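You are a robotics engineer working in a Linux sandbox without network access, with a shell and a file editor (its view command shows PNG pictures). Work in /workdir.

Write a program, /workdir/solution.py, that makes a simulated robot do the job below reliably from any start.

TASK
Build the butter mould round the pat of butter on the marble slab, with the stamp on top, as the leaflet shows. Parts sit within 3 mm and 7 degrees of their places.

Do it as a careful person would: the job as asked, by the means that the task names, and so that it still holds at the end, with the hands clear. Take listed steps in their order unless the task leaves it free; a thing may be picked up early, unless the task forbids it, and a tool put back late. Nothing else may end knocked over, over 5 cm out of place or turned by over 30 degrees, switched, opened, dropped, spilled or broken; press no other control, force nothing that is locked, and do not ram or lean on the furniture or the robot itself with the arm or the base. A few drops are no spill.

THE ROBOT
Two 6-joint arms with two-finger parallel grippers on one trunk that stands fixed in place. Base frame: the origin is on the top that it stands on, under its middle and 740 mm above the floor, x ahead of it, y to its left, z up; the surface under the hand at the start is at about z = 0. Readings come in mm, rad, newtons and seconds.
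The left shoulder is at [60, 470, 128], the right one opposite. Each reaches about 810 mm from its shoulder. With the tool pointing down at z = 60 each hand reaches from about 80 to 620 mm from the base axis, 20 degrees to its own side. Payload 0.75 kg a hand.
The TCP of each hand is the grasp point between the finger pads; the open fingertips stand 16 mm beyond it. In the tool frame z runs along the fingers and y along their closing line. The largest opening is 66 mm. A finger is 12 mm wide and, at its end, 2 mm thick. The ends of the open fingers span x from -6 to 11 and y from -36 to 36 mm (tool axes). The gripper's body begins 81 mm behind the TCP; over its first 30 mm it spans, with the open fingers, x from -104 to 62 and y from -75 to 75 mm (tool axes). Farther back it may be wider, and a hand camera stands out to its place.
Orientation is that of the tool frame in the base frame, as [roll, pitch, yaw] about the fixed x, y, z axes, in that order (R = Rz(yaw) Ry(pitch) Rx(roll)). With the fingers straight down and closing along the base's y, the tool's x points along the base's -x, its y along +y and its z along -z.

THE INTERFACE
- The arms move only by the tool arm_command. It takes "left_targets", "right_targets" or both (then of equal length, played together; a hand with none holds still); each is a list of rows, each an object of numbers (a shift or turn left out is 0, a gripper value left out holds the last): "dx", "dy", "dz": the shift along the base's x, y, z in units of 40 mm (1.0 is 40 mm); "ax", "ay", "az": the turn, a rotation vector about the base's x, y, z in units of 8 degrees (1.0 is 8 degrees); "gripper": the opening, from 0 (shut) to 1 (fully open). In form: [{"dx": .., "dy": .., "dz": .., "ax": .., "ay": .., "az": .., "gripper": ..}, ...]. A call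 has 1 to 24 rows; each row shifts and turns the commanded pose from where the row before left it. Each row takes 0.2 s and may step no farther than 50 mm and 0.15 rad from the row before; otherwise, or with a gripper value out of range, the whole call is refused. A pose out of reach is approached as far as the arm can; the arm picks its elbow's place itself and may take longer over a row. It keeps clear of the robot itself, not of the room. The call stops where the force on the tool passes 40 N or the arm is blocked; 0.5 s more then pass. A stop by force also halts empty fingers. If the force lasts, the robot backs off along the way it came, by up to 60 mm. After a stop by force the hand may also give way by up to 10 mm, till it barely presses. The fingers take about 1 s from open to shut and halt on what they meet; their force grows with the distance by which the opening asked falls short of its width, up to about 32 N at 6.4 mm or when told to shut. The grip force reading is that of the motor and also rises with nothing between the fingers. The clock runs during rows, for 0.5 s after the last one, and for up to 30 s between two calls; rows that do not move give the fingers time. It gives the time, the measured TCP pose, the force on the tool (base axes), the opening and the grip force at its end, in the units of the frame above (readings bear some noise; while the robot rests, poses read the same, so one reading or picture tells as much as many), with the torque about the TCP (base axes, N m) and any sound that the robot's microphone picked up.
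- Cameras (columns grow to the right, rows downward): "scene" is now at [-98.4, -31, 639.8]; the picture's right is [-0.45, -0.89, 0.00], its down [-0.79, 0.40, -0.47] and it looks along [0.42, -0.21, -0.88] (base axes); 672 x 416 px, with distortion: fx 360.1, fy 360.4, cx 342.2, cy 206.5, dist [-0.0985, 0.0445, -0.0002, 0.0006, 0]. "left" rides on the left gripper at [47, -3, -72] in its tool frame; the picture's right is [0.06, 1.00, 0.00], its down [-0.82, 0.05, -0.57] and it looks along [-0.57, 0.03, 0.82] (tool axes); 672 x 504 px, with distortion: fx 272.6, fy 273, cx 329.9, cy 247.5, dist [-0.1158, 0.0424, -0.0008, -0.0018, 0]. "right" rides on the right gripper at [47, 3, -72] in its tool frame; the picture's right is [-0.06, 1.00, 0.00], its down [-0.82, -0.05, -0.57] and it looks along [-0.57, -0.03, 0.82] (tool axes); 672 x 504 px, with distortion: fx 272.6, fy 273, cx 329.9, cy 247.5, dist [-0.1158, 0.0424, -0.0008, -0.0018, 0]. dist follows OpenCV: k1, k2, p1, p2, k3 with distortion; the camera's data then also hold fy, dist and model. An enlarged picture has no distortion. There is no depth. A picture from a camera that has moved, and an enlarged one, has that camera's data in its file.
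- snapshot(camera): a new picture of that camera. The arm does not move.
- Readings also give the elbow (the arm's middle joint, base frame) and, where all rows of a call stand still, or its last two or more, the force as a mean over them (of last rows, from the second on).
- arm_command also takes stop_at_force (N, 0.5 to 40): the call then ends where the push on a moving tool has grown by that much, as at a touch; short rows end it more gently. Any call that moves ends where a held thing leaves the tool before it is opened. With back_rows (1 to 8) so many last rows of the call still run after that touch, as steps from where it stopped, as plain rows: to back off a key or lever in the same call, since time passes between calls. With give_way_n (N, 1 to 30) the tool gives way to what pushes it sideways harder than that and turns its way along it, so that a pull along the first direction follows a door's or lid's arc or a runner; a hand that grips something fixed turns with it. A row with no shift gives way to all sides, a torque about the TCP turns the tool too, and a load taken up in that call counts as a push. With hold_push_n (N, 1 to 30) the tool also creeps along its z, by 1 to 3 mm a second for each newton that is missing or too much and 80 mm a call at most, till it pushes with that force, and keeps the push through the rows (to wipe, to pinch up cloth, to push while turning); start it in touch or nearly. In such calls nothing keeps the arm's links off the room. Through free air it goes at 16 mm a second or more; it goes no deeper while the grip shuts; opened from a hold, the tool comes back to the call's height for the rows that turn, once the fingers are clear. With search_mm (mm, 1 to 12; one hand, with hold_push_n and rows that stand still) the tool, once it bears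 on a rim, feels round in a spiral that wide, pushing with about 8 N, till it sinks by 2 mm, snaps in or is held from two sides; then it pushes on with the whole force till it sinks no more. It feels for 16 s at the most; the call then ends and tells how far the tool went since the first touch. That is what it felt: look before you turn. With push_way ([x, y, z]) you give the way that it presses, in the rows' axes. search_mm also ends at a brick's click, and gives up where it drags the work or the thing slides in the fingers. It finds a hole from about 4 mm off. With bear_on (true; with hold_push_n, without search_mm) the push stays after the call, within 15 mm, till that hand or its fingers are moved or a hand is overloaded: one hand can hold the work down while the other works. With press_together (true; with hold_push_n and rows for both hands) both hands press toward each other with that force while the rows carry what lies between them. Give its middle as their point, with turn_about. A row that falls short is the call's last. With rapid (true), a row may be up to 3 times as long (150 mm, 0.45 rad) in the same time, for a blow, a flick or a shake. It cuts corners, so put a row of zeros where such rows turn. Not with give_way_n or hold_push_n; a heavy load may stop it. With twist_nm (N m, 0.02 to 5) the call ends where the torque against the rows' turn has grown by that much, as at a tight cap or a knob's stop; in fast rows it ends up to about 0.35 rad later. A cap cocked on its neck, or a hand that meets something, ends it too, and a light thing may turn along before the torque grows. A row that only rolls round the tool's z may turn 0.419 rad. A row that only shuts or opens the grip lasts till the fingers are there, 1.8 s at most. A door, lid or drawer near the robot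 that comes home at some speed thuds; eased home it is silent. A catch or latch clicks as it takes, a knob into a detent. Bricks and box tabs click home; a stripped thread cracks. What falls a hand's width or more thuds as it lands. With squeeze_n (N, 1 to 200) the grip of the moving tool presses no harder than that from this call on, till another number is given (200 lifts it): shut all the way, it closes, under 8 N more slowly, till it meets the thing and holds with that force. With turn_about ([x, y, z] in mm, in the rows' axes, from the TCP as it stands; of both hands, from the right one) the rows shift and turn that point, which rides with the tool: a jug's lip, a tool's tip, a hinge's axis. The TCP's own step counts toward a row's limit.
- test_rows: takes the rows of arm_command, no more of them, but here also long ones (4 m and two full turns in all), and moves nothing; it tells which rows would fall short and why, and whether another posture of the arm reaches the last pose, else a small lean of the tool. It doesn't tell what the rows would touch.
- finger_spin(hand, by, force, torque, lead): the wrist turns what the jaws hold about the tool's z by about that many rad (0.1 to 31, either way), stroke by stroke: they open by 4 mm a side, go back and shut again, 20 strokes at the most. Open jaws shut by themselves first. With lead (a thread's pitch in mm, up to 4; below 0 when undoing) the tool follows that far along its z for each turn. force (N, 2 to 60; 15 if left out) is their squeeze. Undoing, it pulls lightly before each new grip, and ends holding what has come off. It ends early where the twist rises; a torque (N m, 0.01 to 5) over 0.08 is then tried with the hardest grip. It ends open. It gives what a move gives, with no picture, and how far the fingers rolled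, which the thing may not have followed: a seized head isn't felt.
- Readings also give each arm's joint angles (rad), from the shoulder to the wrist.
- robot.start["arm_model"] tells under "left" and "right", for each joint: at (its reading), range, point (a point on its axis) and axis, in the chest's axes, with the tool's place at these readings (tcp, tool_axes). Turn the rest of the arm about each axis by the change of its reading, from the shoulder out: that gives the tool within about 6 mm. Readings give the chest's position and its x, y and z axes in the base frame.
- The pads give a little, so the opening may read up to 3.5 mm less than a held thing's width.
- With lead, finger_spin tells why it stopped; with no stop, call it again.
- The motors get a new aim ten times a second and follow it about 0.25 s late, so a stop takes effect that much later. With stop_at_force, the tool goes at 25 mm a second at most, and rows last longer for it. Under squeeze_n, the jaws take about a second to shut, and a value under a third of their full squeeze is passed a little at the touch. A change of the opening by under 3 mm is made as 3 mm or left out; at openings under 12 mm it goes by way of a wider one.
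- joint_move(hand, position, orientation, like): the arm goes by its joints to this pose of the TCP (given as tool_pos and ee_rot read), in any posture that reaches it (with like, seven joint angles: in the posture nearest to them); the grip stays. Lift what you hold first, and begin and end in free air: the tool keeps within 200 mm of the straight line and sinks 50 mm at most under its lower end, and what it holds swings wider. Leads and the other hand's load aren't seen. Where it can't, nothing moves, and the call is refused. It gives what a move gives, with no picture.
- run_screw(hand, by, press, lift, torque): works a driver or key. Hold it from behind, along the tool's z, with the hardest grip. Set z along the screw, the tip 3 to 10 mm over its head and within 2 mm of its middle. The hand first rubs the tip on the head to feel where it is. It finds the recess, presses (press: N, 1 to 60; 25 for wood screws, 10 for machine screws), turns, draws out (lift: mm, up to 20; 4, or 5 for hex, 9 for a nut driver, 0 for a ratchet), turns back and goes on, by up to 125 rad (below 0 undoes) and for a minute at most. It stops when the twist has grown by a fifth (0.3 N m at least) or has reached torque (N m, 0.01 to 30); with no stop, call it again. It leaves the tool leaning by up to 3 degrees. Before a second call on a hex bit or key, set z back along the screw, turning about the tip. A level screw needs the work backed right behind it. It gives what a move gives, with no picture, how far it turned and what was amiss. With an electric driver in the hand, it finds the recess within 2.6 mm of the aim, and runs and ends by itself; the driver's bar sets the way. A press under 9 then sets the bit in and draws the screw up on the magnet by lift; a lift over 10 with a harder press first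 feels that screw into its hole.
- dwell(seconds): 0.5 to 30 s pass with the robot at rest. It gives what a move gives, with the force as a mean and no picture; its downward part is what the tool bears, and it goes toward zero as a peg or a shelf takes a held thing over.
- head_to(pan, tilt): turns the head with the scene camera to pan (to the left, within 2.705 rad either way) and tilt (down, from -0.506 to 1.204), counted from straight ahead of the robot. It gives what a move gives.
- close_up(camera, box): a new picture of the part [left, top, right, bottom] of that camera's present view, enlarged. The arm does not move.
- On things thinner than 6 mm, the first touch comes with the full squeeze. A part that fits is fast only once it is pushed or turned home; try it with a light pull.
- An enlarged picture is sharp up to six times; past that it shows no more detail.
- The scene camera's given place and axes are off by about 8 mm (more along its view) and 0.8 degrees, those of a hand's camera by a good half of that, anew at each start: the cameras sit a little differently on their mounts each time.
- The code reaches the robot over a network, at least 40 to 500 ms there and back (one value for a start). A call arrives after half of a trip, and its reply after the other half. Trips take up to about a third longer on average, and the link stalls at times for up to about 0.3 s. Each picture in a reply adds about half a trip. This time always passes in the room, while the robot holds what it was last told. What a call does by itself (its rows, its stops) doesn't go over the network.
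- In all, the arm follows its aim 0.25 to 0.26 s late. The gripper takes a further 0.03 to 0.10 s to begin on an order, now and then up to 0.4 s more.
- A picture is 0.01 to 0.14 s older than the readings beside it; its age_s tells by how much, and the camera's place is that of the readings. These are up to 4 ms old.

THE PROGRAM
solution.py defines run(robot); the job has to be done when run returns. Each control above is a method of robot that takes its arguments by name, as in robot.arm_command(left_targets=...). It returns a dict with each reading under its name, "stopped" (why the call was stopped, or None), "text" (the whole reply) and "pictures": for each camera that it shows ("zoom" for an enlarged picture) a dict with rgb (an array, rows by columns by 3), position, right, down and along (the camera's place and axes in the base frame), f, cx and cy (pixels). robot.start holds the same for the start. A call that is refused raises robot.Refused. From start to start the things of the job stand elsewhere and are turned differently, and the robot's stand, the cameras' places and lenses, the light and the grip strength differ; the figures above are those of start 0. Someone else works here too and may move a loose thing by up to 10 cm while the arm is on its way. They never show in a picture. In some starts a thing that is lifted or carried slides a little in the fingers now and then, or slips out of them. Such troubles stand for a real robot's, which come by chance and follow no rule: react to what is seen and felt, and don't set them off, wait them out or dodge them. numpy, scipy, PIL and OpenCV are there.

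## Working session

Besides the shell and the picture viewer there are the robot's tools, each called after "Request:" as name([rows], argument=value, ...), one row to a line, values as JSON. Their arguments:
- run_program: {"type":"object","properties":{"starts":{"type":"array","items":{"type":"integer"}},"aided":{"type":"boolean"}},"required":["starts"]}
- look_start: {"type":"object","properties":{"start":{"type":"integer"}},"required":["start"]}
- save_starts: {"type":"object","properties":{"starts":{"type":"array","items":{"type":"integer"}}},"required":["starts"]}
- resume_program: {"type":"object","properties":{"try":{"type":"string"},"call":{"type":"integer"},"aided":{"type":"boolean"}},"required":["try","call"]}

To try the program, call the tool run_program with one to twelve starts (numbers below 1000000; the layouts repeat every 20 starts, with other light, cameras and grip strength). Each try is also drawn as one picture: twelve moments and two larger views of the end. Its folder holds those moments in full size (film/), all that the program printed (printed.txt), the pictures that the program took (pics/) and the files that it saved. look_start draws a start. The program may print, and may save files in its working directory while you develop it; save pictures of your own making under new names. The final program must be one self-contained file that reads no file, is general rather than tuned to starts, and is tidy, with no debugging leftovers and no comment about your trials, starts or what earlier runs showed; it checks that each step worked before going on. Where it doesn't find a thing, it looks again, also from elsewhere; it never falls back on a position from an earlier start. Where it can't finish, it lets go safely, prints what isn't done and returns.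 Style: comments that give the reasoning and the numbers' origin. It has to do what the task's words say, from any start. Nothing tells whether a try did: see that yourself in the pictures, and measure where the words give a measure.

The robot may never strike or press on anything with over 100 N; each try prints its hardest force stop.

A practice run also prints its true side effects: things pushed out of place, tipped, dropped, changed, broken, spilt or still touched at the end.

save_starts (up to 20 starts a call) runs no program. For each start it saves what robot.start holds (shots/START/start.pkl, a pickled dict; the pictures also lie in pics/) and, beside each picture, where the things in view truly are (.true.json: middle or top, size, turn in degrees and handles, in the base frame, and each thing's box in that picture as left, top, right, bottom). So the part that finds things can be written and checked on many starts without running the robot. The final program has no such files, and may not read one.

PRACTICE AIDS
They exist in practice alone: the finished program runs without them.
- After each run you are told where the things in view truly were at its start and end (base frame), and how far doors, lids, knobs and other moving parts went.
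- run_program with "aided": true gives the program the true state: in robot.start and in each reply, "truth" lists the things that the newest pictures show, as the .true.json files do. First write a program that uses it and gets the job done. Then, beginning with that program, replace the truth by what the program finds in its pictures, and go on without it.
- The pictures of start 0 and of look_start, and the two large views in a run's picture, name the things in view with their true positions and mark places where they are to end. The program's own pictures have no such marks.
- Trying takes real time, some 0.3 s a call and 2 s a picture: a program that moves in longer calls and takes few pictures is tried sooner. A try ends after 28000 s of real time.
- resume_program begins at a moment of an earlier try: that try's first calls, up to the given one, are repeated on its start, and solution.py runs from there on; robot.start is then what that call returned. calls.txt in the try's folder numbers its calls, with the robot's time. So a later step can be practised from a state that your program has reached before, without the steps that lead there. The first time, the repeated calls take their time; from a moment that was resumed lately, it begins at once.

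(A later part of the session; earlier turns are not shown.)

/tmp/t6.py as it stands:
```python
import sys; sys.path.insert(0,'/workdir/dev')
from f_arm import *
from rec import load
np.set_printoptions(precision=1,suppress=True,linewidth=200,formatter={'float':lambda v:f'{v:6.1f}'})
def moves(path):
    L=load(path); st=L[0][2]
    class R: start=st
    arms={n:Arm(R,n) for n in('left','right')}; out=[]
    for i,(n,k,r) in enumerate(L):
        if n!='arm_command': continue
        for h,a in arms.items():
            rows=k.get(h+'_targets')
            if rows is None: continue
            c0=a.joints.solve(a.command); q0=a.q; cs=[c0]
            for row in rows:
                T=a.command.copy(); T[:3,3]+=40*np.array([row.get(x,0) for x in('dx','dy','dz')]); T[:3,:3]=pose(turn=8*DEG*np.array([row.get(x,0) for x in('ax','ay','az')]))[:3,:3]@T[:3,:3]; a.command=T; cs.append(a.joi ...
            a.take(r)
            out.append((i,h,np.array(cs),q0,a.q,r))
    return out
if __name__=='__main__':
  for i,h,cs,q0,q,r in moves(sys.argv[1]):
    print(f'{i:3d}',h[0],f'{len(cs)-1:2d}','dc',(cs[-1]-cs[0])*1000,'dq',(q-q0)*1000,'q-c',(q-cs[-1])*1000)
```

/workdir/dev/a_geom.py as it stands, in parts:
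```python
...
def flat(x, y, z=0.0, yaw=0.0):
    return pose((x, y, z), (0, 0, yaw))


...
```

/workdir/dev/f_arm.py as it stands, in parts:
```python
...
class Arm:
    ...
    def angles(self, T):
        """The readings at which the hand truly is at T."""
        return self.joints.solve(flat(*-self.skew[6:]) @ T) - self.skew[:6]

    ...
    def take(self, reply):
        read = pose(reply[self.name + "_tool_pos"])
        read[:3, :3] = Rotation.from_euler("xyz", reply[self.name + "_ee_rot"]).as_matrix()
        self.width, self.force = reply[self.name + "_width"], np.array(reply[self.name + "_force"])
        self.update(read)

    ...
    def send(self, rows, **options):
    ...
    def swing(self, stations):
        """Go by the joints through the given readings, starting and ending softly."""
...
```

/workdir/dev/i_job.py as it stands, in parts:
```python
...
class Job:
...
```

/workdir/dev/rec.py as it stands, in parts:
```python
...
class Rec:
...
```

```bash
cd /workdir; python /tmp/t6.py runs/013_start3/rec.pkl | awk '($1>=33 && $1<=52)||($1>=67&&$1<=82)||($1>=98 && $1<=110)'; tail -8 runs/013_start3/log.txt | cut -c1-230; python - <<'E'
import glob,cv2,numpy as np
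fs=[sorted(glob.glob(f'/workdir/runs/013_start3/dbg_{n:03d}*'))[0] for n in (223,235,238)]
cv2.imwrite('/tmp/a.png',np.vstack([cv2.imread(f) for f in fs]))
E
```

```text
 33 l  8 dc [   8.2   17.3   76.3    3.3  -94.8    0.5] dq [   1.9   17.3   57.9    2.8  -82.7   -6.6] q-c [   1.2   -2.7   -1.8  -13.4    3.2    7.1]
 34 l  4 dc [   1.3   -0.0    9.3    0.3   -4.5   12.5] dq [   0.8   -0.7   15.4    3.8  -10.6    7.4] q-c [   0.7   -3.3    4.3   -9.9   -2.9    1.9]
 37 l  5 dc [   1.1   13.7    5.1   -7.9  -16.0   -0.7] dq [   2.0    3.5   15.2   -2.0  -20.4    3.7] q-c [   1.6  -13.6   14.5   -4.0   -7.3    6.3]
 38 l  3 dc [   0.0    8.7  -20.0   -1.1   12.9   -9.0] dq [   0.9   15.8  -14.7   -3.0   13.9   -0.1] q-c [   2.5   -6.5   19.8   -5.8   -6.4   15.2]
 39 l  3 dc [  -5.1  -32.7   12.1    1.0  -12.4   -3.1] dq [  -0.9   -4.9    2.5   -2.6  -11.3   -5.5] q-c [   6.7   21.4   10.2   -9.3   -5.3   12.9]
 42 l  3 dc [  -1.2    1.1   -1.3    9.4    9.7   -1.7] dq [  -0.0   -1.5   -1.3    5.6   13.9   -1.1] q-c [   7.8   18.8   10.3  -13.1   -1.2   13.5]
 43 l  3 dc [  -0.7    1.8    0.0   -0.7   -9.0   -0.2] dq [  -0.3    0.1   -2.2    0.7   -3.1   -3.5] q-c [   8.3   17.1    8.0  -11.7    4.8   10.2]
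 44 l  3 dc [  -0.5   -0.0    2.0   -0.0   -4.3    8.5] dq [   0.1   -2.2    3.1    0.3  -10.2    2.8] q-c [   8.9   15.0    9.1  -11.4   -1.1    4.5]
 47 l  3 dc [   0.1    2.7   -0.1    0.8    2.1   -0.4] dq [   0.9   -0.5   -0.8   -1.8   -3.6    6.3] q-c [   9.7   11.8    8.4  -14.1   -6.9   11.2]
 48 l  3 dc [  -0.7   31.2    0.4    0.4    8.2   -9.7] dq [  -1.1   11.8    0.6    0.9    4.9   -1.4] q-c [   9.3   -7.6    8.6  -13.7  -10.1   19.5]
 49 l  4 dc [  -0.2  -32.7   -0.0    0.0    2.0   -4.1] dq [  -0.8   -0.1   -0.5    2.5    7.5  -13.2] q-c [   8.7   25.0    8.1  -11.1   -4.6   10.4]
 52 l  5 dc [  -6.1   50.2  -55.7   11.3   52.3   -6.7] dq [  -2.9   14.3  -37.5    4.7   42.7   -2.4] q-c [  12.0  -10.8   26.2  -17.8  -14.3   14.7]
 67 r  7 dc [ -20.7   23.5   55.1   15.8  -94.6   21.1] dq [ -11.5   17.8   50.2   12.2  -90.6   17.1] q-c [  -4.1    1.2  -22.6   15.5   44.4  -17.8]
 70 r  8 dc [  -5.0   34.4   59.0    1.1  -97.6   -1.2] dq [  -4.6   36.2   51.3    3.9  -94.1    3.6] q-c [  -3.7    2.9  -30.3   18.3   47.9  -13.0]
 71 r  3 dc [  -0.8   -1.5    7.4   -7.8   -3.6   -9.2] dq [  -0.0    1.9    8.9   -7.1   -2.7   -7.8] q-c [  -3.0    6.3  -28.8   19.1   48.8  -11.7]
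 72 r  3 dc [  -0.5   -2.5   -1.1    6.6   -0.9    6.3] dq [  -2.4   -1.5   10.4    4.8   -8.4   -1.4] q-c [  -4.9    7.3  -17.3   17.3   41.4  -19.4]
 75 r  4 dc [   8.1    0.3  -17.3   -5.1   12.7    3.2] dq [   0.1    0.2   -7.0   -1.2    9.2    6.7] q-c [ -13.0    7.1   -7.1   21.2   37.9  -15.9]
 76 r  4 dc [   2.3    0.0   -4.0   -0.6   -9.5   -1.2] dq [   4.5    0.5  -12.7   -4.3   -1.4    4.2] q-c [ -10.7    7.6  -15.7   17.5   46.0  -10.4]
 77 r  3 dc [  -7.8   -0.0   16.4    4.9   -1.3   -8.5] dq [  -1.9   -1.5    5.3    2.4   -3.5   -6.8] q-c [  -4.7    6.1  -26.8   14.9   43.9   -8.7]
 80 r  3 dc [   0.0   -0.9    3.7    0.8    1.6    1.1] dq [  -1.2    1.4    7.0    1.7   -1.5   -0.0] q-c [  -6.0    8.5  -23.5   15.8   40.8   -9.8]
 81 r  3 dc [   7.3    0.0  -12.0    0.0    9.7    0.0] dq [   2.6    0.9   -2.1    1.4    5.1   -4.8] q-c [ -10.7    9.4  -13.7   17.2   36.2  -14.7]
 82 r  3 dc [  -7.2  -20.3   -0.8   -1.2   -1.6    8.6] dq [  -1.5    0.3   -6.5   -0.0    6.2    1.6] q-c [  -5.1   29.9  -19.3   18.4   43.9  -21.6]
 98 r  9 dc [  -3.6   56.6   93.3    2.4 -120.7  -10.2] dq [  -4.0   30.0   74.6    6.4 -104.6  -10.1] q-c [  -4.7   -5.3   -9.9   17.4   24.7   -8.0]
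 99 r  4 dc [   0.4    1.4    7.3   -6.2   -7.9    0.4] dq [  -3.1    5.4    2.7   -1.5   -6.3   -3.4] q-c [  -8.2   -1.2  -14.5   22.1   26.3  -11.8]
100 r  3 dc [   9.0   -2.9    4.2   -1.4   -1.6    7.4] dq [   3.1    0.9    9.3   -0.5   -6.7    5.5] q-c [ -14.1    2.6   -9.4   23.0   21.2  -13.8]
103 r  4 dc [   1.4  -27.3   -2.5    0.4   10.6   -8.4] dq [   1.7   -5.2    2.3    0.7    6.6   -0.9] q-c [ -13.8   24.6   -4.6   23.3   17.2   -6.2]
104 r  3 dc [   0.0   -1.2  -16.1   -0.7  -10.4   -2.6] dq [   0.5   -4.7   -9.5   -1.0   -5.9   -8.4] q-c [ -13.3   21.1    1.9   22.9   21.6  -12.0]
105 r  4 dc [   0.0    2.9   14.5    0.0    9.9    8.5] dq [   2.8   -0.2   11.6   -0.0    1.0    5.6] q-c [ -10.5   18.0   -1.0   22.9   12.8  -14.9]
108 r  3 dc [  -9.3   -1.6   -3.9   -1.6   -8.7    0.9] dq [  -2.7   -2.1   -1.1   -3.2   -0.6    4.2] q-c [  -3.8   17.6    1.8   21.3   21.0  -11.6]
109 r  2 dc [  -0.2   29.5  -12.8    1.2   -0.5   -7.0] dq [  -1.6    6.6  -12.9   -0.1   -1.0   -3.5] q-c [  -5.2   -5.3    1.7   20.1   20.5   -8.1]
110 r  4 dc [   7.7   -2.3   18.2   -0.0   -0.0    0.1] dq [   0.4    2.4   13.9    0.8   -3.7   -4.5] q-c [ -12.6   -0.6   -2.7   20.9   16.8  -12.7]
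[229]   look left surprise [-0.03  0.11 -0.09  0.01 -0.03 -0.01] slab:59/59,119/124 block:4/5,25/25 block:33/51,15/21 side:17/18,17/17 side:34/62,46/53 end:18/25,6/8 end:13/15,0/0 butter:22/23,36/37 
[229] seat 34 [ 0.24  1.69 31.67 -0.26 -0.13  0.36] [ 0.2 -0.7  1.7] 6.7
[232]   look left surprise [ 0.19 -0.24  0.22  0.01 -0.03  0.01] slab:47/47,121/125 block:0/0,17/17 block:37/56,11/18 side:13/13,18/18 side:25/57,50/54 end:20/28,0/1 end:8/8,0/0 butter:20/20,27/27 
[232] seat 15 [ 0.18 -0.17 13.08 -1.44 -0.08  0.22] [ 0.6 -1.4  2.2] 6.7
[235]   look left surprise [-0.03 -0.03 -0.12 -0.01 -0.02  0.02] slab:46/46,119/122 block:0/0,17/17 block:37/57,12/18 side:11/12,18/18 side:23/51,46/49 end:13/20,0/0 end:4/4,0/0 butter:17/17,9/9 
[235] seat -1 [-0.54  0.28  0.43  0.68  0.07  0.09] [-1.2 -0.2 10.3] 6.7
[238]   look left surprise [-0.01 -0.06 -0.02 -0.01 -0.02  0.05] slab:48/48,88/92 block:38/56,16/25 side:19/19,9/9 side:24/51,48/51 end:14/29,0/1 end:4/4,0/0 butter:15/15,13/13 ABSENT short end
[238]   look left surprise [-0.01 -0.11 -0.04 -0.03  0.    0.07] slab:48/48,88/92 block:38/56,16/25 side:18/18,9/9 side:23/49,48/51 end:14/31,0/1 end:4/4,0/0 butter:15/15,13/13 ABSENT short end
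```

View /tmp/a.png

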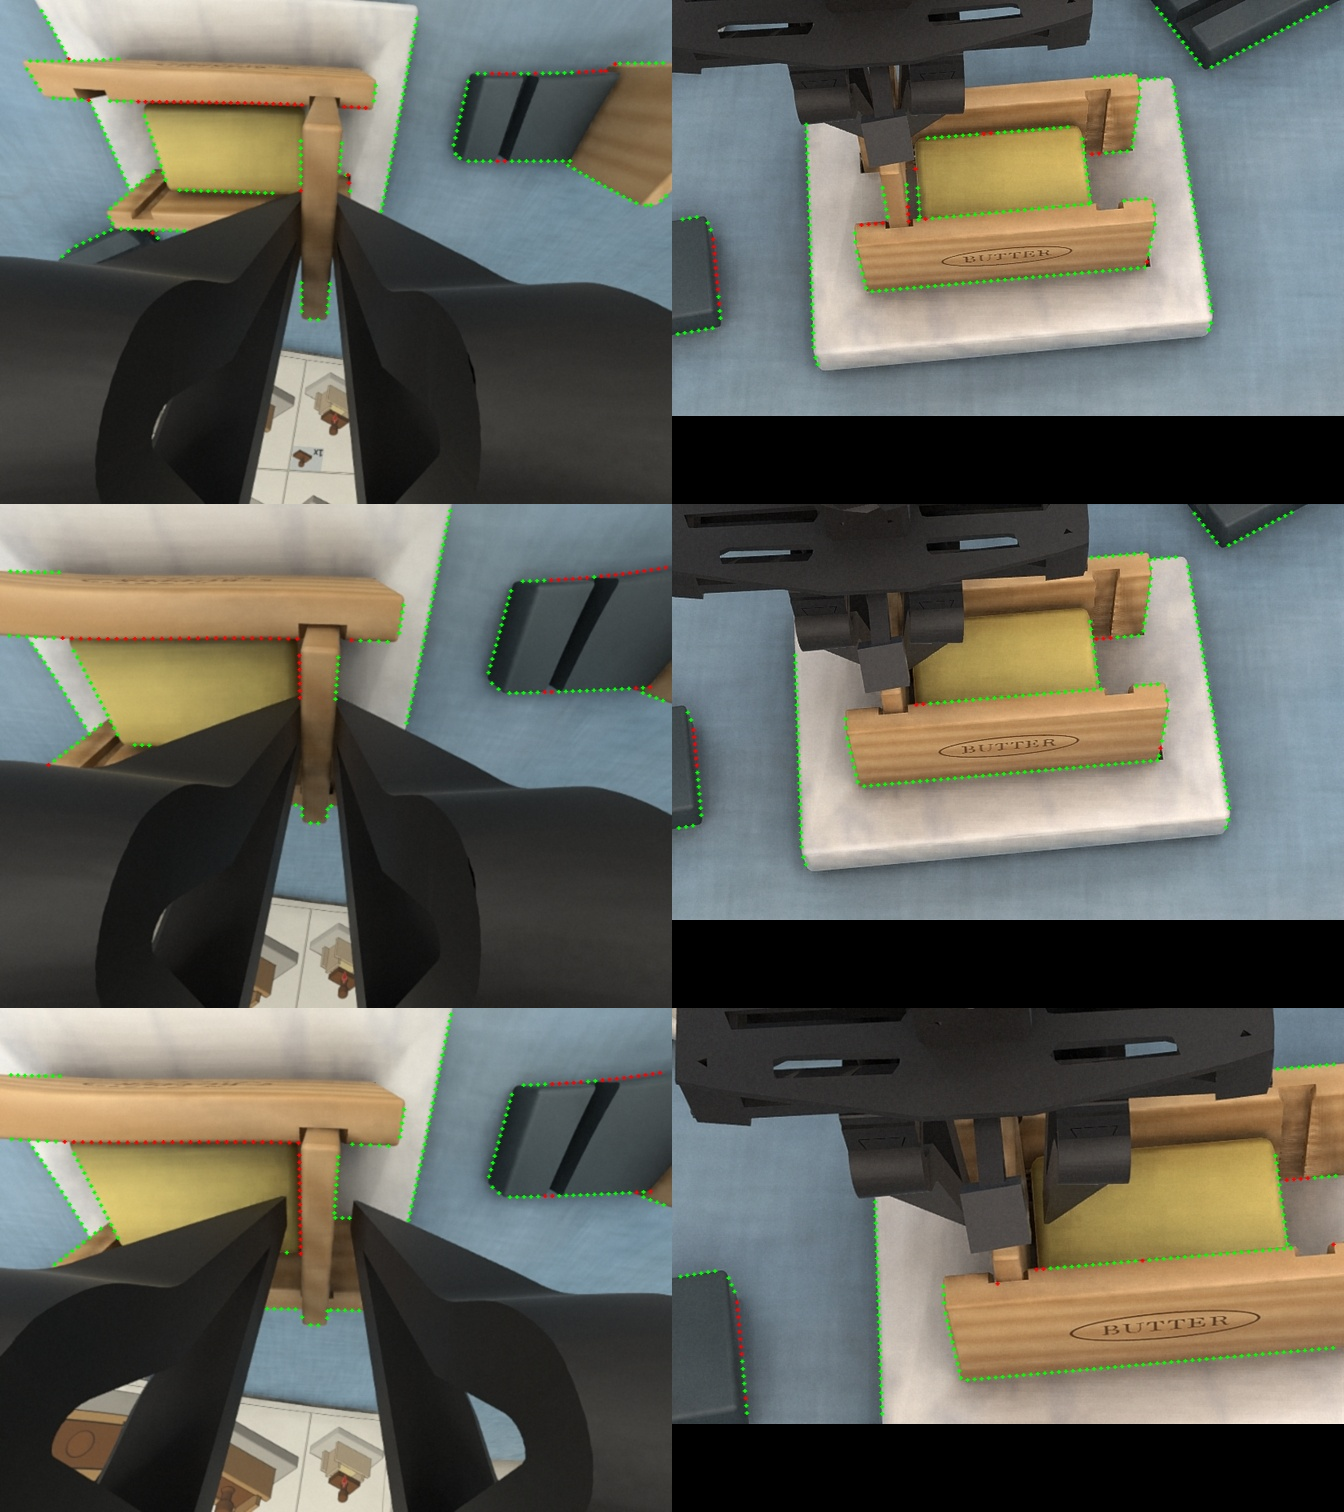

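```bash
cd /workdir; cp solution.py /tmp/sol_job.py; cat > solution.py <<'E'
import sys; sys.path.insert(0,'/workdir/dev')
from i_job import *
from rec import Rec
def run(robot):
    robot=DEBUG.robot=Rec(robot); j=Job(robot); w=j.world; a=w.arms[1]
    np.set_printoptions(formatter={'float':lambda v:f'{v:5.1f}'})
    q0=a.angles(flat(230,-60,190)@DOWN)
    a.swing([q0]); a.take(robot.dwell(seconds=30)); q=a.q
    def test(tag,rows,n=6,**k):
        E=[]
        for i in range(n):
            a.send(rows,**k); E.append((a.q-q)*1000)
        E=np.array(E); DEBUG.say(f'{tag:14s}',' | '.join(str(E[:,j]) for j in (0,1,2,4,5)))
    mm=1/40; mr=1/(8*DEG*1000)
    test('zero',[{}]*3)
    test('tiny',[{'dx':0.01*mm},{'dx':-0.01*mm},{}])
    test('x0.3',[{'dx':0.3*mm},{'dx':-0.3*mm},{}])
    test('x1',[{'dx':1*mm},{'dx':-1*mm},{}])
    test('z1',[{'dz':1*mm},{'dz':-1*mm},{}])
    test('z3',[{'dz':3*mm},{'dz':-3*mm},{}])
    test('z3slow',[{'dz':.3*mm}]*10+[{'dz':-.3*mm}]*10)
    test('az2',[{'az':2*mr},{'az':-2*mr},{}])
    test('az8',[{'az':8*mr},{'az':-8*mr},{}])
    test('ay4',[{'ay':4*mr},{'ay':-4*mr},{}])
    test('zero',[{}]*3)
    test('z3+rest',[{'dz':3*mm},{'dz':-3*mm}]+[{}]*10)
    test('z3+wiggle',[{'dz':3*mm},{'dz':-3*mm}]+[{'dz':.2*mm},{'dz':-.2*mm}]*8)
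    test('zero10',[{}]*10)
E
```

```text
(no output)
```

Request:
run_program(starts=[3], aided=true)

```text
start 3: the program ran to its end; ended at 217 s after 86 calls; force stops 0; side effects: none; picture: runs/014_start3/film.png
truly, at the start (base frame, mm): grooved marble slab middle [219.0, 13.0, 12.0], turned -84.0 degrees; long mould side middle [354.0, -116.0, 39.0], turned -59.0 degrees; short mould end middle [177.0, 226.0, 41.0], turned -79.0 degrees; long mould side middle [402.0, -87.0, 39.0], turned -59.0 degrees; short mould end middle [187.0, 173.0, 41.0], turned -79.0 degrees; pat of butter middle [373.0, 209.0, 22.0], turned -105.0 degrees; butter stamp middle [155.0, -205.0, 28.0], turned 103.0 degrees; long slotted block middle [378.0, -101.0, 10.0], turned -59.0 degrees; butter dish middle [373.0, 209.0, 6.0], turned -109.0 degrees; leaflet middle [585.0, -35.0, 133.0], turned -98.0 degrees; small slotted block middle [182.0, 200.0, 10.0], turned -79.0 degrees
truly, at the end (base frame, mm): grooved marble slab middle [219.0, 13.0, 12.0], turned -84.0 degrees; long mould side middle [354.0, -116.0, 39.0], turned -59.0 degrees; short mould end middle [177.0, 226.0, 41.0], turned -79.0 degrees; long mould side middle [402.0, -87.0, 39.0], turned -59.0 degrees; short mould end middle [187.0, 173.0, 41.0], turned -79.0 degrees; pat of butter middle [373.0, 209.0, 22.0], turned -105.0 degrees; butter stamp middle [155.0, -205.0, 28.0], turned 103.0 degrees; long slotted block middle [378.0, -101.0, 10.0], turned -59.0 degrees; butter dish middle [373.0, 209.0, 6.0], turned -109.0 degrees; small slotted block middle [182.0, 200.0, 10.0], turned -79.0 degrees; leaflet middle [585.0, -35.0, 133.0], turned -98.0 degrees
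```

```bash
cd /workdir; cat runs/014_start3/log.txt
```

```text
[8] zero           [  0.4   0.2   0.2   0.2   0.2   0.6] | [ -0.3  -2.1  -2.1  -2.1  -2.1  -1.6] | [  0.1   2.5   2.1   1.8   1.5   0.7] | [ -0.2  -2.6  -2.2  -1.9  -1.6  -1.3] | [  1.4   1.2   1.2   1.2   1.2   1.6]
[14] tiny           [  0.6   0.6   0.6   0.6   0.8   0.8] | [ -1.6  -1.6  -1.6  -3.6  -3.7  -3.7] | [  0.4   0.1  -0.3   2.3   2.2   2.2] | [ -1.0  -0.7  -0.3  -3.2  -2.9  -2.9] | [  1.6   1.6   1.6   1.4   1.6   1.6]
[20] x0.3           [  1.1   1.2   1.1   1.0   0.9   0.6] | [ -3.5  -3.2  -3.5  -4.7  -5.0  -5.1] | [  2.2   1.7   2.6   5.2   5.7   9.9] | [ -3.2  -3.0  -3.5  -3.2  -3.3  -4.8] | [  1.9   2.0   1.9   1.9   1.8   1.7]
[26] x1             [  1.5   1.4   1.5   1.5   1.0   1.3] | [ -5.7  -6.0  -5.7  -5.7  -7.7  -7.6] | [ 10.7  10.9   9.7   9.1  11.4  10.5] | [ -5.8  -5.6  -4.8  -4.1  -6.3  -5.5] | [  2.4   2.3   2.4   3.5   3.0   3.3]
[32] z1             [  1.3   1.3   1.3   1.4   1.4   1.3] | [ -7.6  -7.6  -7.6  -6.9  -7.3  -7.6] | [ 10.2   9.5   9.5   7.9   8.1   7.9] | [ -5.2  -4.5  -4.5  -3.6  -3.4  -2.9] | [  3.3   3.3   3.3   3.5   3.4   3.3]
[38] z3             [  0.8   0.8   1.4   2.0   1.9   2.0] | [ -7.7  -8.5  -8.9  -8.6  -8.1  -8.6] | [  7.3   7.9   7.9   4.7   4.3   5.0] | [  1.3   1.6   0.3  -1.3  -2.3  -2.6] | [  2.8   2.8   3.5   4.0   3.9   4.0]
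[44] z3slow         [  1.9   1.8   1.7   1.8   2.2   1.9] | [-10.1 -10.5 -10.8 -11.3 -10.8 -10.2] | [  3.9   4.8   5.3   6.3   3.5   0.7] | [  1.0  -1.4  -1.5  -2.1   2.0   1.5] | [  3.9   3.8   3.7   3.8   4.2   3.8]
[50] az2            [  1.9   1.9   1.6   1.7   2.0   1.9] | [-10.2 -10.2 -10.3 -10.8  -9.8 -10.1] | [  1.3   1.7   4.9   5.9   4.8   5.6] | [  0.8   0.5  -2.6  -3.1  -1.1  -1.6] | [  3.9   3.9   3.6   3.7   4.0   3.9]
[56] az8            [  2.1   2.2   2.3   2.3   2.2   2.3] | [-10.2 -10.7 -12.3 -12.3 -12.7 -13.1] | [  6.1   7.2  11.5  11.5  12.0  13.0] | [ -2.0  -7.1  -9.8  -9.8 -10.0 -10.5] | [  4.1  -1.0  -0.9  -0.9  -1.0  -0.9]
[62] ay4            [  1.5   1.4   1.6   1.6   1.4   1.3] | [-12.6 -12.9 -13.0 -13.0 -12.9 -13.2] | [ 12.2  12.7  12.9  12.9  12.4  12.9] | [ -9.5  -9.7  -9.7  -9.7  -9.3  -9.5] | [ -1.7  -1.8  -1.6  -1.6   0.2   0.1]
[68] zero           [  1.2   1.2   1.3   1.3   1.3   1.3] | [-13.6 -13.6 -14.1 -14.1 -14.4 -14.4] | [ 13.0  13.0  13.7  13.7  13.9  13.9] | [ -9.3  -9.3  -9.5  -9.5  -9.3  -9.3] | [  0.0   0.0   0.1   0.1   0.1   0.1]
[74] z3+rest        [  1.0   0.9   0.7   0.6   1.0   1.2] | [-15.4 -15.8 -14.7 -15.1 -16.2 -16.3] | [ 13.4  13.9  17.1  17.9  19.1  17.7] | [ -7.8  -8.0 -12.2  -9.1 -12.8 -11.2] | [ -0.2  -0.3  -0.5  -0.6  -0.2   0.1]
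[80] z3+wiggle      [  0.9   0.2   1.3   0.5   0.7   1.3] | [-17.7 -17.7 -17.2 -17.5 -16.8 -18.0] | [ 16.8  16.4  14.7  15.8  15.4  16.9] | [-10.8 -11.9  -8.2 -10.5 -10.9 -10.5] | [  1.7   0.1   2.3   0.2   0.4   2.3]
[86] zero10         [  1.4   1.4   1.4   1.4   1.8   1.8] | [-17.7 -17.7 -17.7 -17.7 -16.4 -16.4] | [ 16.1  15.7  15.4  15.1  12.5  12.5] | [-10.1  -9.7  -9.4  -9.1  -7.8  -7.8] | [  2.4   2.4   2.4   2.4   2.7   2.7]
```

```bash
cd /workdir; ls; wc -l dev/*.py; cat dev/a_geom.py dev/b_shapes.py
```

```text
dev
pics
runs
shots
solution.py
start0
   67 dev/a_geom.py
  156 dev/b_shapes.py
  286 dev/c_fit.py
   63 dev/calib.py
   44 dev/d_kin.py
   34 dev/dbg.py
   20 dev/devbug.py
  111 dev/e_find.py
  187 dev/f_arm.py
  228 dev/g_world.py
  163 dev/h_plan.py
  250 dev/i_job.py
    8 dev/mont.py
   29 dev/rec.py
   38 dev/xlib.py
 1684 total
import itertools

import cv2
import numpy as np
from scipy.ndimage import gaussian_filter1d
from scipy.spatial import ConvexHull
from scipy.spatial.transform import Rotation

# ======================================================================
# Poses: 4 x 4 matrices, in mm and rad
# ======================================================================
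DEG = np.pi / 180


def pose(shift=(0, 0, 0), turn=(0, 0, 0)):
    """A pose from a place and a rotation vector."""
    T = np.eye(4)
    T[:3, :3] = Rotation.from_rotvec(turn).as_matrix()
    T[:3, 3] = shift
    return T


def flat(x, y, z=0.0, yaw=0.0):
    return pose((x, y, z), (0, 0, yaw))


def inv(T):
    out = np.eye(4)
    out[:3, :3] = T[:3, :3].T
    out[:3, 3] = -T[:3, :3].T @ T[:3, 3]
    return out


def apply(T, points):
    return np.asarray(points, float) @ T[:3, :3].T + T[:3, 3]


def turn_of(T):
    return Rotation.from_matrix(T[:3, :3]).as_rotvec()


def yaw_of(T):
    return np.arctan2(T[1, 0], T[0, 0])


def offset(A, B):
    """B as seen from A: shift and rotation vector, in A's axes."""
    D = inv(A) @ B
    return np.r_[D[:3, 3], turn_of(D)]


def raised(T, dz):
    return flat(0, 0, dz) @ T


def blend(A, B, s):
    """The pose a fraction s along the straight way from A to B."""
    d = offset(A, B)
    return A @ pose(d[:3] * s, d[3:] * s)


def unit(v):
    return v / np.maximum(np.linalg.norm(v, axis=-1, keepdims=True), 1e-9)


def wrap(angle):
    return (angle + np.pi) % (2 * np.pi) - np.pi
from a_geom import *
# ======================================================================
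# The shapes of the things and of the hand
# ======================================================================
# Each material's tint (see tint()) less the table's, so that a camera's cast and brightness cancel.
TABLE, MARBLE, GROOVE, WOOD, STAMP, BUTTER, BLOCK, ROBOT, DISH, PAPER = range(10)
TINTS = np.array([(0, 0, 0), (0.18, 0.115, 0.10), (0.19, 0.13, -0.22), (0.39, 0.44, -0.05), (0.48, 0.44, -0.14),
                  (0.27, 0.61, 0.06), (0.08, 0.075, -0.26), (0.15, 0.10, -0.36), (0.19, 0.15, 0.03),
                  (0.20, 0.17, 0.03)])


class Solid:
    """A convex piece of a shape: it hides what lies behind it, and the hand must keep off it."""

    def __init__(self, corners, colour):
        self.corners = np.array(corners, float)
        self.colour = colour
        hull = ConvexHull(self.corners)
        self.planes = np.unique(hull.equations.round(6), axis=0)
        # Points at most 7 mm apart along its edges, which are where two unlike faces meet.
        ridges = {tuple(sorted(np.delete(hull.simplices[f], k))) for f, row in enumerate(hull.neighbors)
                  for k, g in enumerate(row) if not np.allclose(hull.equations[f], hull.equations[g], atol=1e-6)}
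        self.wire = np.vstack([np.linspace(a, b, int(np.linalg.norm(b - a) / 7) + 2)
                               for a, b in self.corners[sorted(ridges)]])


def box(xs, ys, zs, colour):
    return Solid(list(itertools.product(xs, ys, zs)), colour)


def prism(rings, colour, sides=12):
    """A round solid about z through the given (radius, height) rings."""
    a = np.arange(sides) * 2 * np.pi / sides
    return Solid([(r * np.cos(t), r * np.sin(t), z) for r, z in rings for t in a], colour)


def edge(a, b, n1, n2, radius=0.0, marked=False):
    """A straight edge from a to b between faces with outward normals n1 and n2.

    It is rounded by radius.  A plain edge shows only as an outline; a marked one divides two
    colours and so shows from everywhere.
    """
    return np.r_[a, b, n1, n2, radius, marked]


def box_edges(xs, ys, zs, radius):
    limits, eye, out = np.array([xs, ys, zs], float), np.eye(3), []
    for k in range(3):
        i, j = (k + 1) % 3, (k + 2) % 3
        for si, sj in itertools.product((0, 1), repeat=2):
            corner = limits[i, si] * eye[i] + limits[j, sj] * eye[j]
            out.append(edge(corner + (limits[k, 0] + radius + 0.5) * eye[k],
                            corner + (limits[k, 1] - radius - 0.5) * eye[k],
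                            (2 * si - 1) * eye[i], (2 * sj - 1) * eye[j], radius))
    return out


class Shape:
    def __init__(self, solids, edges=(), colour=ROBOT):
        self.solids, self.colour = solids, colour
        self.edges = np.array(edges, float).reshape(-1, 14)
        self.corners = np.vstack([s.corners for s in solids])
        self.planes = np.vstack([s.planes for s in solids])
        self.firsts = np.cumsum([0] + [len(s.planes) for s in solids[:-1]])
        self.wire = np.unique(np.vstack([s.wire for s in solids]).round(3), axis=0)
        self.middle = (self.corners.min(0) + self.corners.max(0)) / 2
        self.radius = np.linalg.norm(self.corners - self.middle, axis=1).max()


def span(length):
    return -length / 2, length / 2


def plain_shape(size, radius, colour):
    limits = span(size[0]), span(size[1]), (0, size[2])
    return Shape([box(*limits, colour)], box_edges(*limits, radius), colour)


def slab_shape(length=180, width=130, top=24, radius=3.0, g_len=130, g_wide=11.6, g_y=30.5):
    solids = [box(span(length), span(width), (0, top), MARBLE)]
    # The lower edges fade into their shadow, and a groove's outer wall may gleam: leave those out.
    edges = [e for e in box_edges(span(length), span(width), (0, top), radius) if e[5] > 0]
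    x = g_len / 2
    for y in (-g_y, g_y):
        solids.append(box((-x, x), (y - g_wide / 2, y + g_wide / 2), (top - 0.3, top + 0.02), GROOVE))
        for s in (-1, 1):
            rim = y + s * g_wide / 2
            edges.append(edge((1 - x, rim, top), (x - 1, rim, top), (0, 0, 1), (0, -s, 0), 0, s * y < 0))
            edges.append(edge((s * x, y - 4.5, top), (s * x, y + 4.5, top), (0, 0, 1), (-s, 0, 0), 0, True))
    return Shape(solids, edges, MARBLE)


def side_shape(length=128, thick=11, top=62, radius=1.0, n_x=45, n_wide=11.6, n_deep=4):
    """The notches are in the +y face."""
    xs, ys, zs = span(length), span(thick), (0, top)
    floor, a, b = thick / 2 - n_deep, n_x - n_wide / 2, n_x + n_wide / 2
    solids = [box(xs, (ys[0], floor), zs, WOOD)]
    solids += [box(part, (floor, ys[1]), zs, WOOD) for part in ((xs[0], -b), (-a, a), (b, xs[1]))]
    return Shape(solids, box_edges(xs, ys, zs, radius), WOOD)


def stamp_shape(length=80, width=48, plate=12, radius=1.5, knob=13.5, neck=7.5, chin=36, top=56):
    limits = span(length), span(width), (0, plate)
    solids = [box(*limits, STAMP), prism([(neck, plate), (neck, chin)], STAMP),
              prism([(knob - 3, chin), (knob, chin + 3), (knob, top - 4), (knob - 4, top)], STAMP)]
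    return Shape(solids, box_edges(*limits, radius), STAMP)


def finger_shape(side, near=8.25, far=-1.42, tip=15.6, y_in=-0.1, y_out=2.45,
                 knee_x=20.2, knee_y=23.8, root_x=-26.7, root_y=6.4):
    """One finger, from the middle of its own side of the opening; side is the sign of its y."""
    m = np.array([1, side, 1])
    blade = [(x, y, tip) for x in (far, near) for y in (y_in, y_out)]
    blade += [(knee_x, 5.2, -40), (knee_x, knee_y, -40), (root_x, root_y, -60), (root_x, 28, -60)]
    solids = [Solid(np.array(blade) * m, ROBOT),
              box((-26, 25), (5 * side, 29 * side), (-81, -44), ROBOT)]
    edges = []
    for a, b, out in (((near, y_out, tip), (knee_x, knee_y, -40), (1, 1, 0.6)),
                      ((far, y_in, tip), (root_x, root_y, -60), (-0.2, -1, 0)),
                      ((near, y_in, tip), (far, y_in, tip), (0, -1, 0))):
        a, b = np.array(a) * m, np.array(b) * m
        edges.append(edge(a + 0.06 * (b - a), a + 0.8 * (b - a), unit(np.array(out) * m), unit(np.array(out) * m), 0, True))
    return Shape(solids, edges, ROBOT)


def palm_shape():
    return Shape([box((-28, 30), span(146), (-112, -72), ROBOT),
                  box((-38, 36), span(64), (-225, -112), ROBOT),
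                  box((34, 62), span(22), (-92, -68), ROBOT),
                  box((-104, -52), span(46), (-125, -76), ROBOT),
                  box((-56, -28), span(30), (-128, -104), ROBOT)])


def post_shape():
    """The robot's own mast: a foot at the origin, and a pole that leans back to the head."""
    pole = [(x + dx, dy, z) for x, z in ((-4, 95), (-140, 560)) for dx in span(36) for dy in span(36)]
    return Shape([prism([(47, 0), (47, 45)], ROBOT), box(span(58), span(58), (45, 105), ROBOT), Solid(pole, ROBOT)])


def leaflet_shape():
    """A card 420 x 300 mm that leans back on its prop; its face looks along -y."""
    corners = [(x, y, z) for x in span(420) for y, z in ((-96.5, 0), (96.5, 0), (44.5, 265))]
    edges = [edge((-205, -96.5, 0), (205, -96.5, 0), (0, -0.88, 0.47), (0, -1, 0), 0, True)]
    edges += [edge((s * 210, -94, 5), (s * 210, -49.5, 88), (0, -0.88, 0.47), (s, 0, 0), 0, True) for s in (-1, 1)]
    return Shape([Solid(corners, PAPER)], edges, PAPER)


SLAB, SIDE, STAMP_SHAPE = slab_shape(), side_shape(), stamp_shape()
END = plain_shape((8, 56.4, 66), 1.0, WOOD)
PAT = plain_shape((75.8, 44.9, 35.9), 4.0, BUTTER)
SIDE_BLOCK, END_BLOCK = plain_shape((90, 100, 20), 2.0, BLOCK), plain_shape((110, 50, 20), 2.0, BLOCK)
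DISH_SHAPE = Shape([box(span(125), span(95), (0, 4), DISH)]
                   + [box((s * 57, s * 62.5), span(80), (0, 12), DISH) for s in (-1, 1)]
                   + [box(span(110), (s * 42, s * 47.5), (0, 12), DISH) for s in (-1, 1)])
PALM, POST, LEAFLET = palm_shape(), post_shape(), leaflet_shape()
FINGERS = {side: finger_shape(side) for side in (-1, 1)}
```

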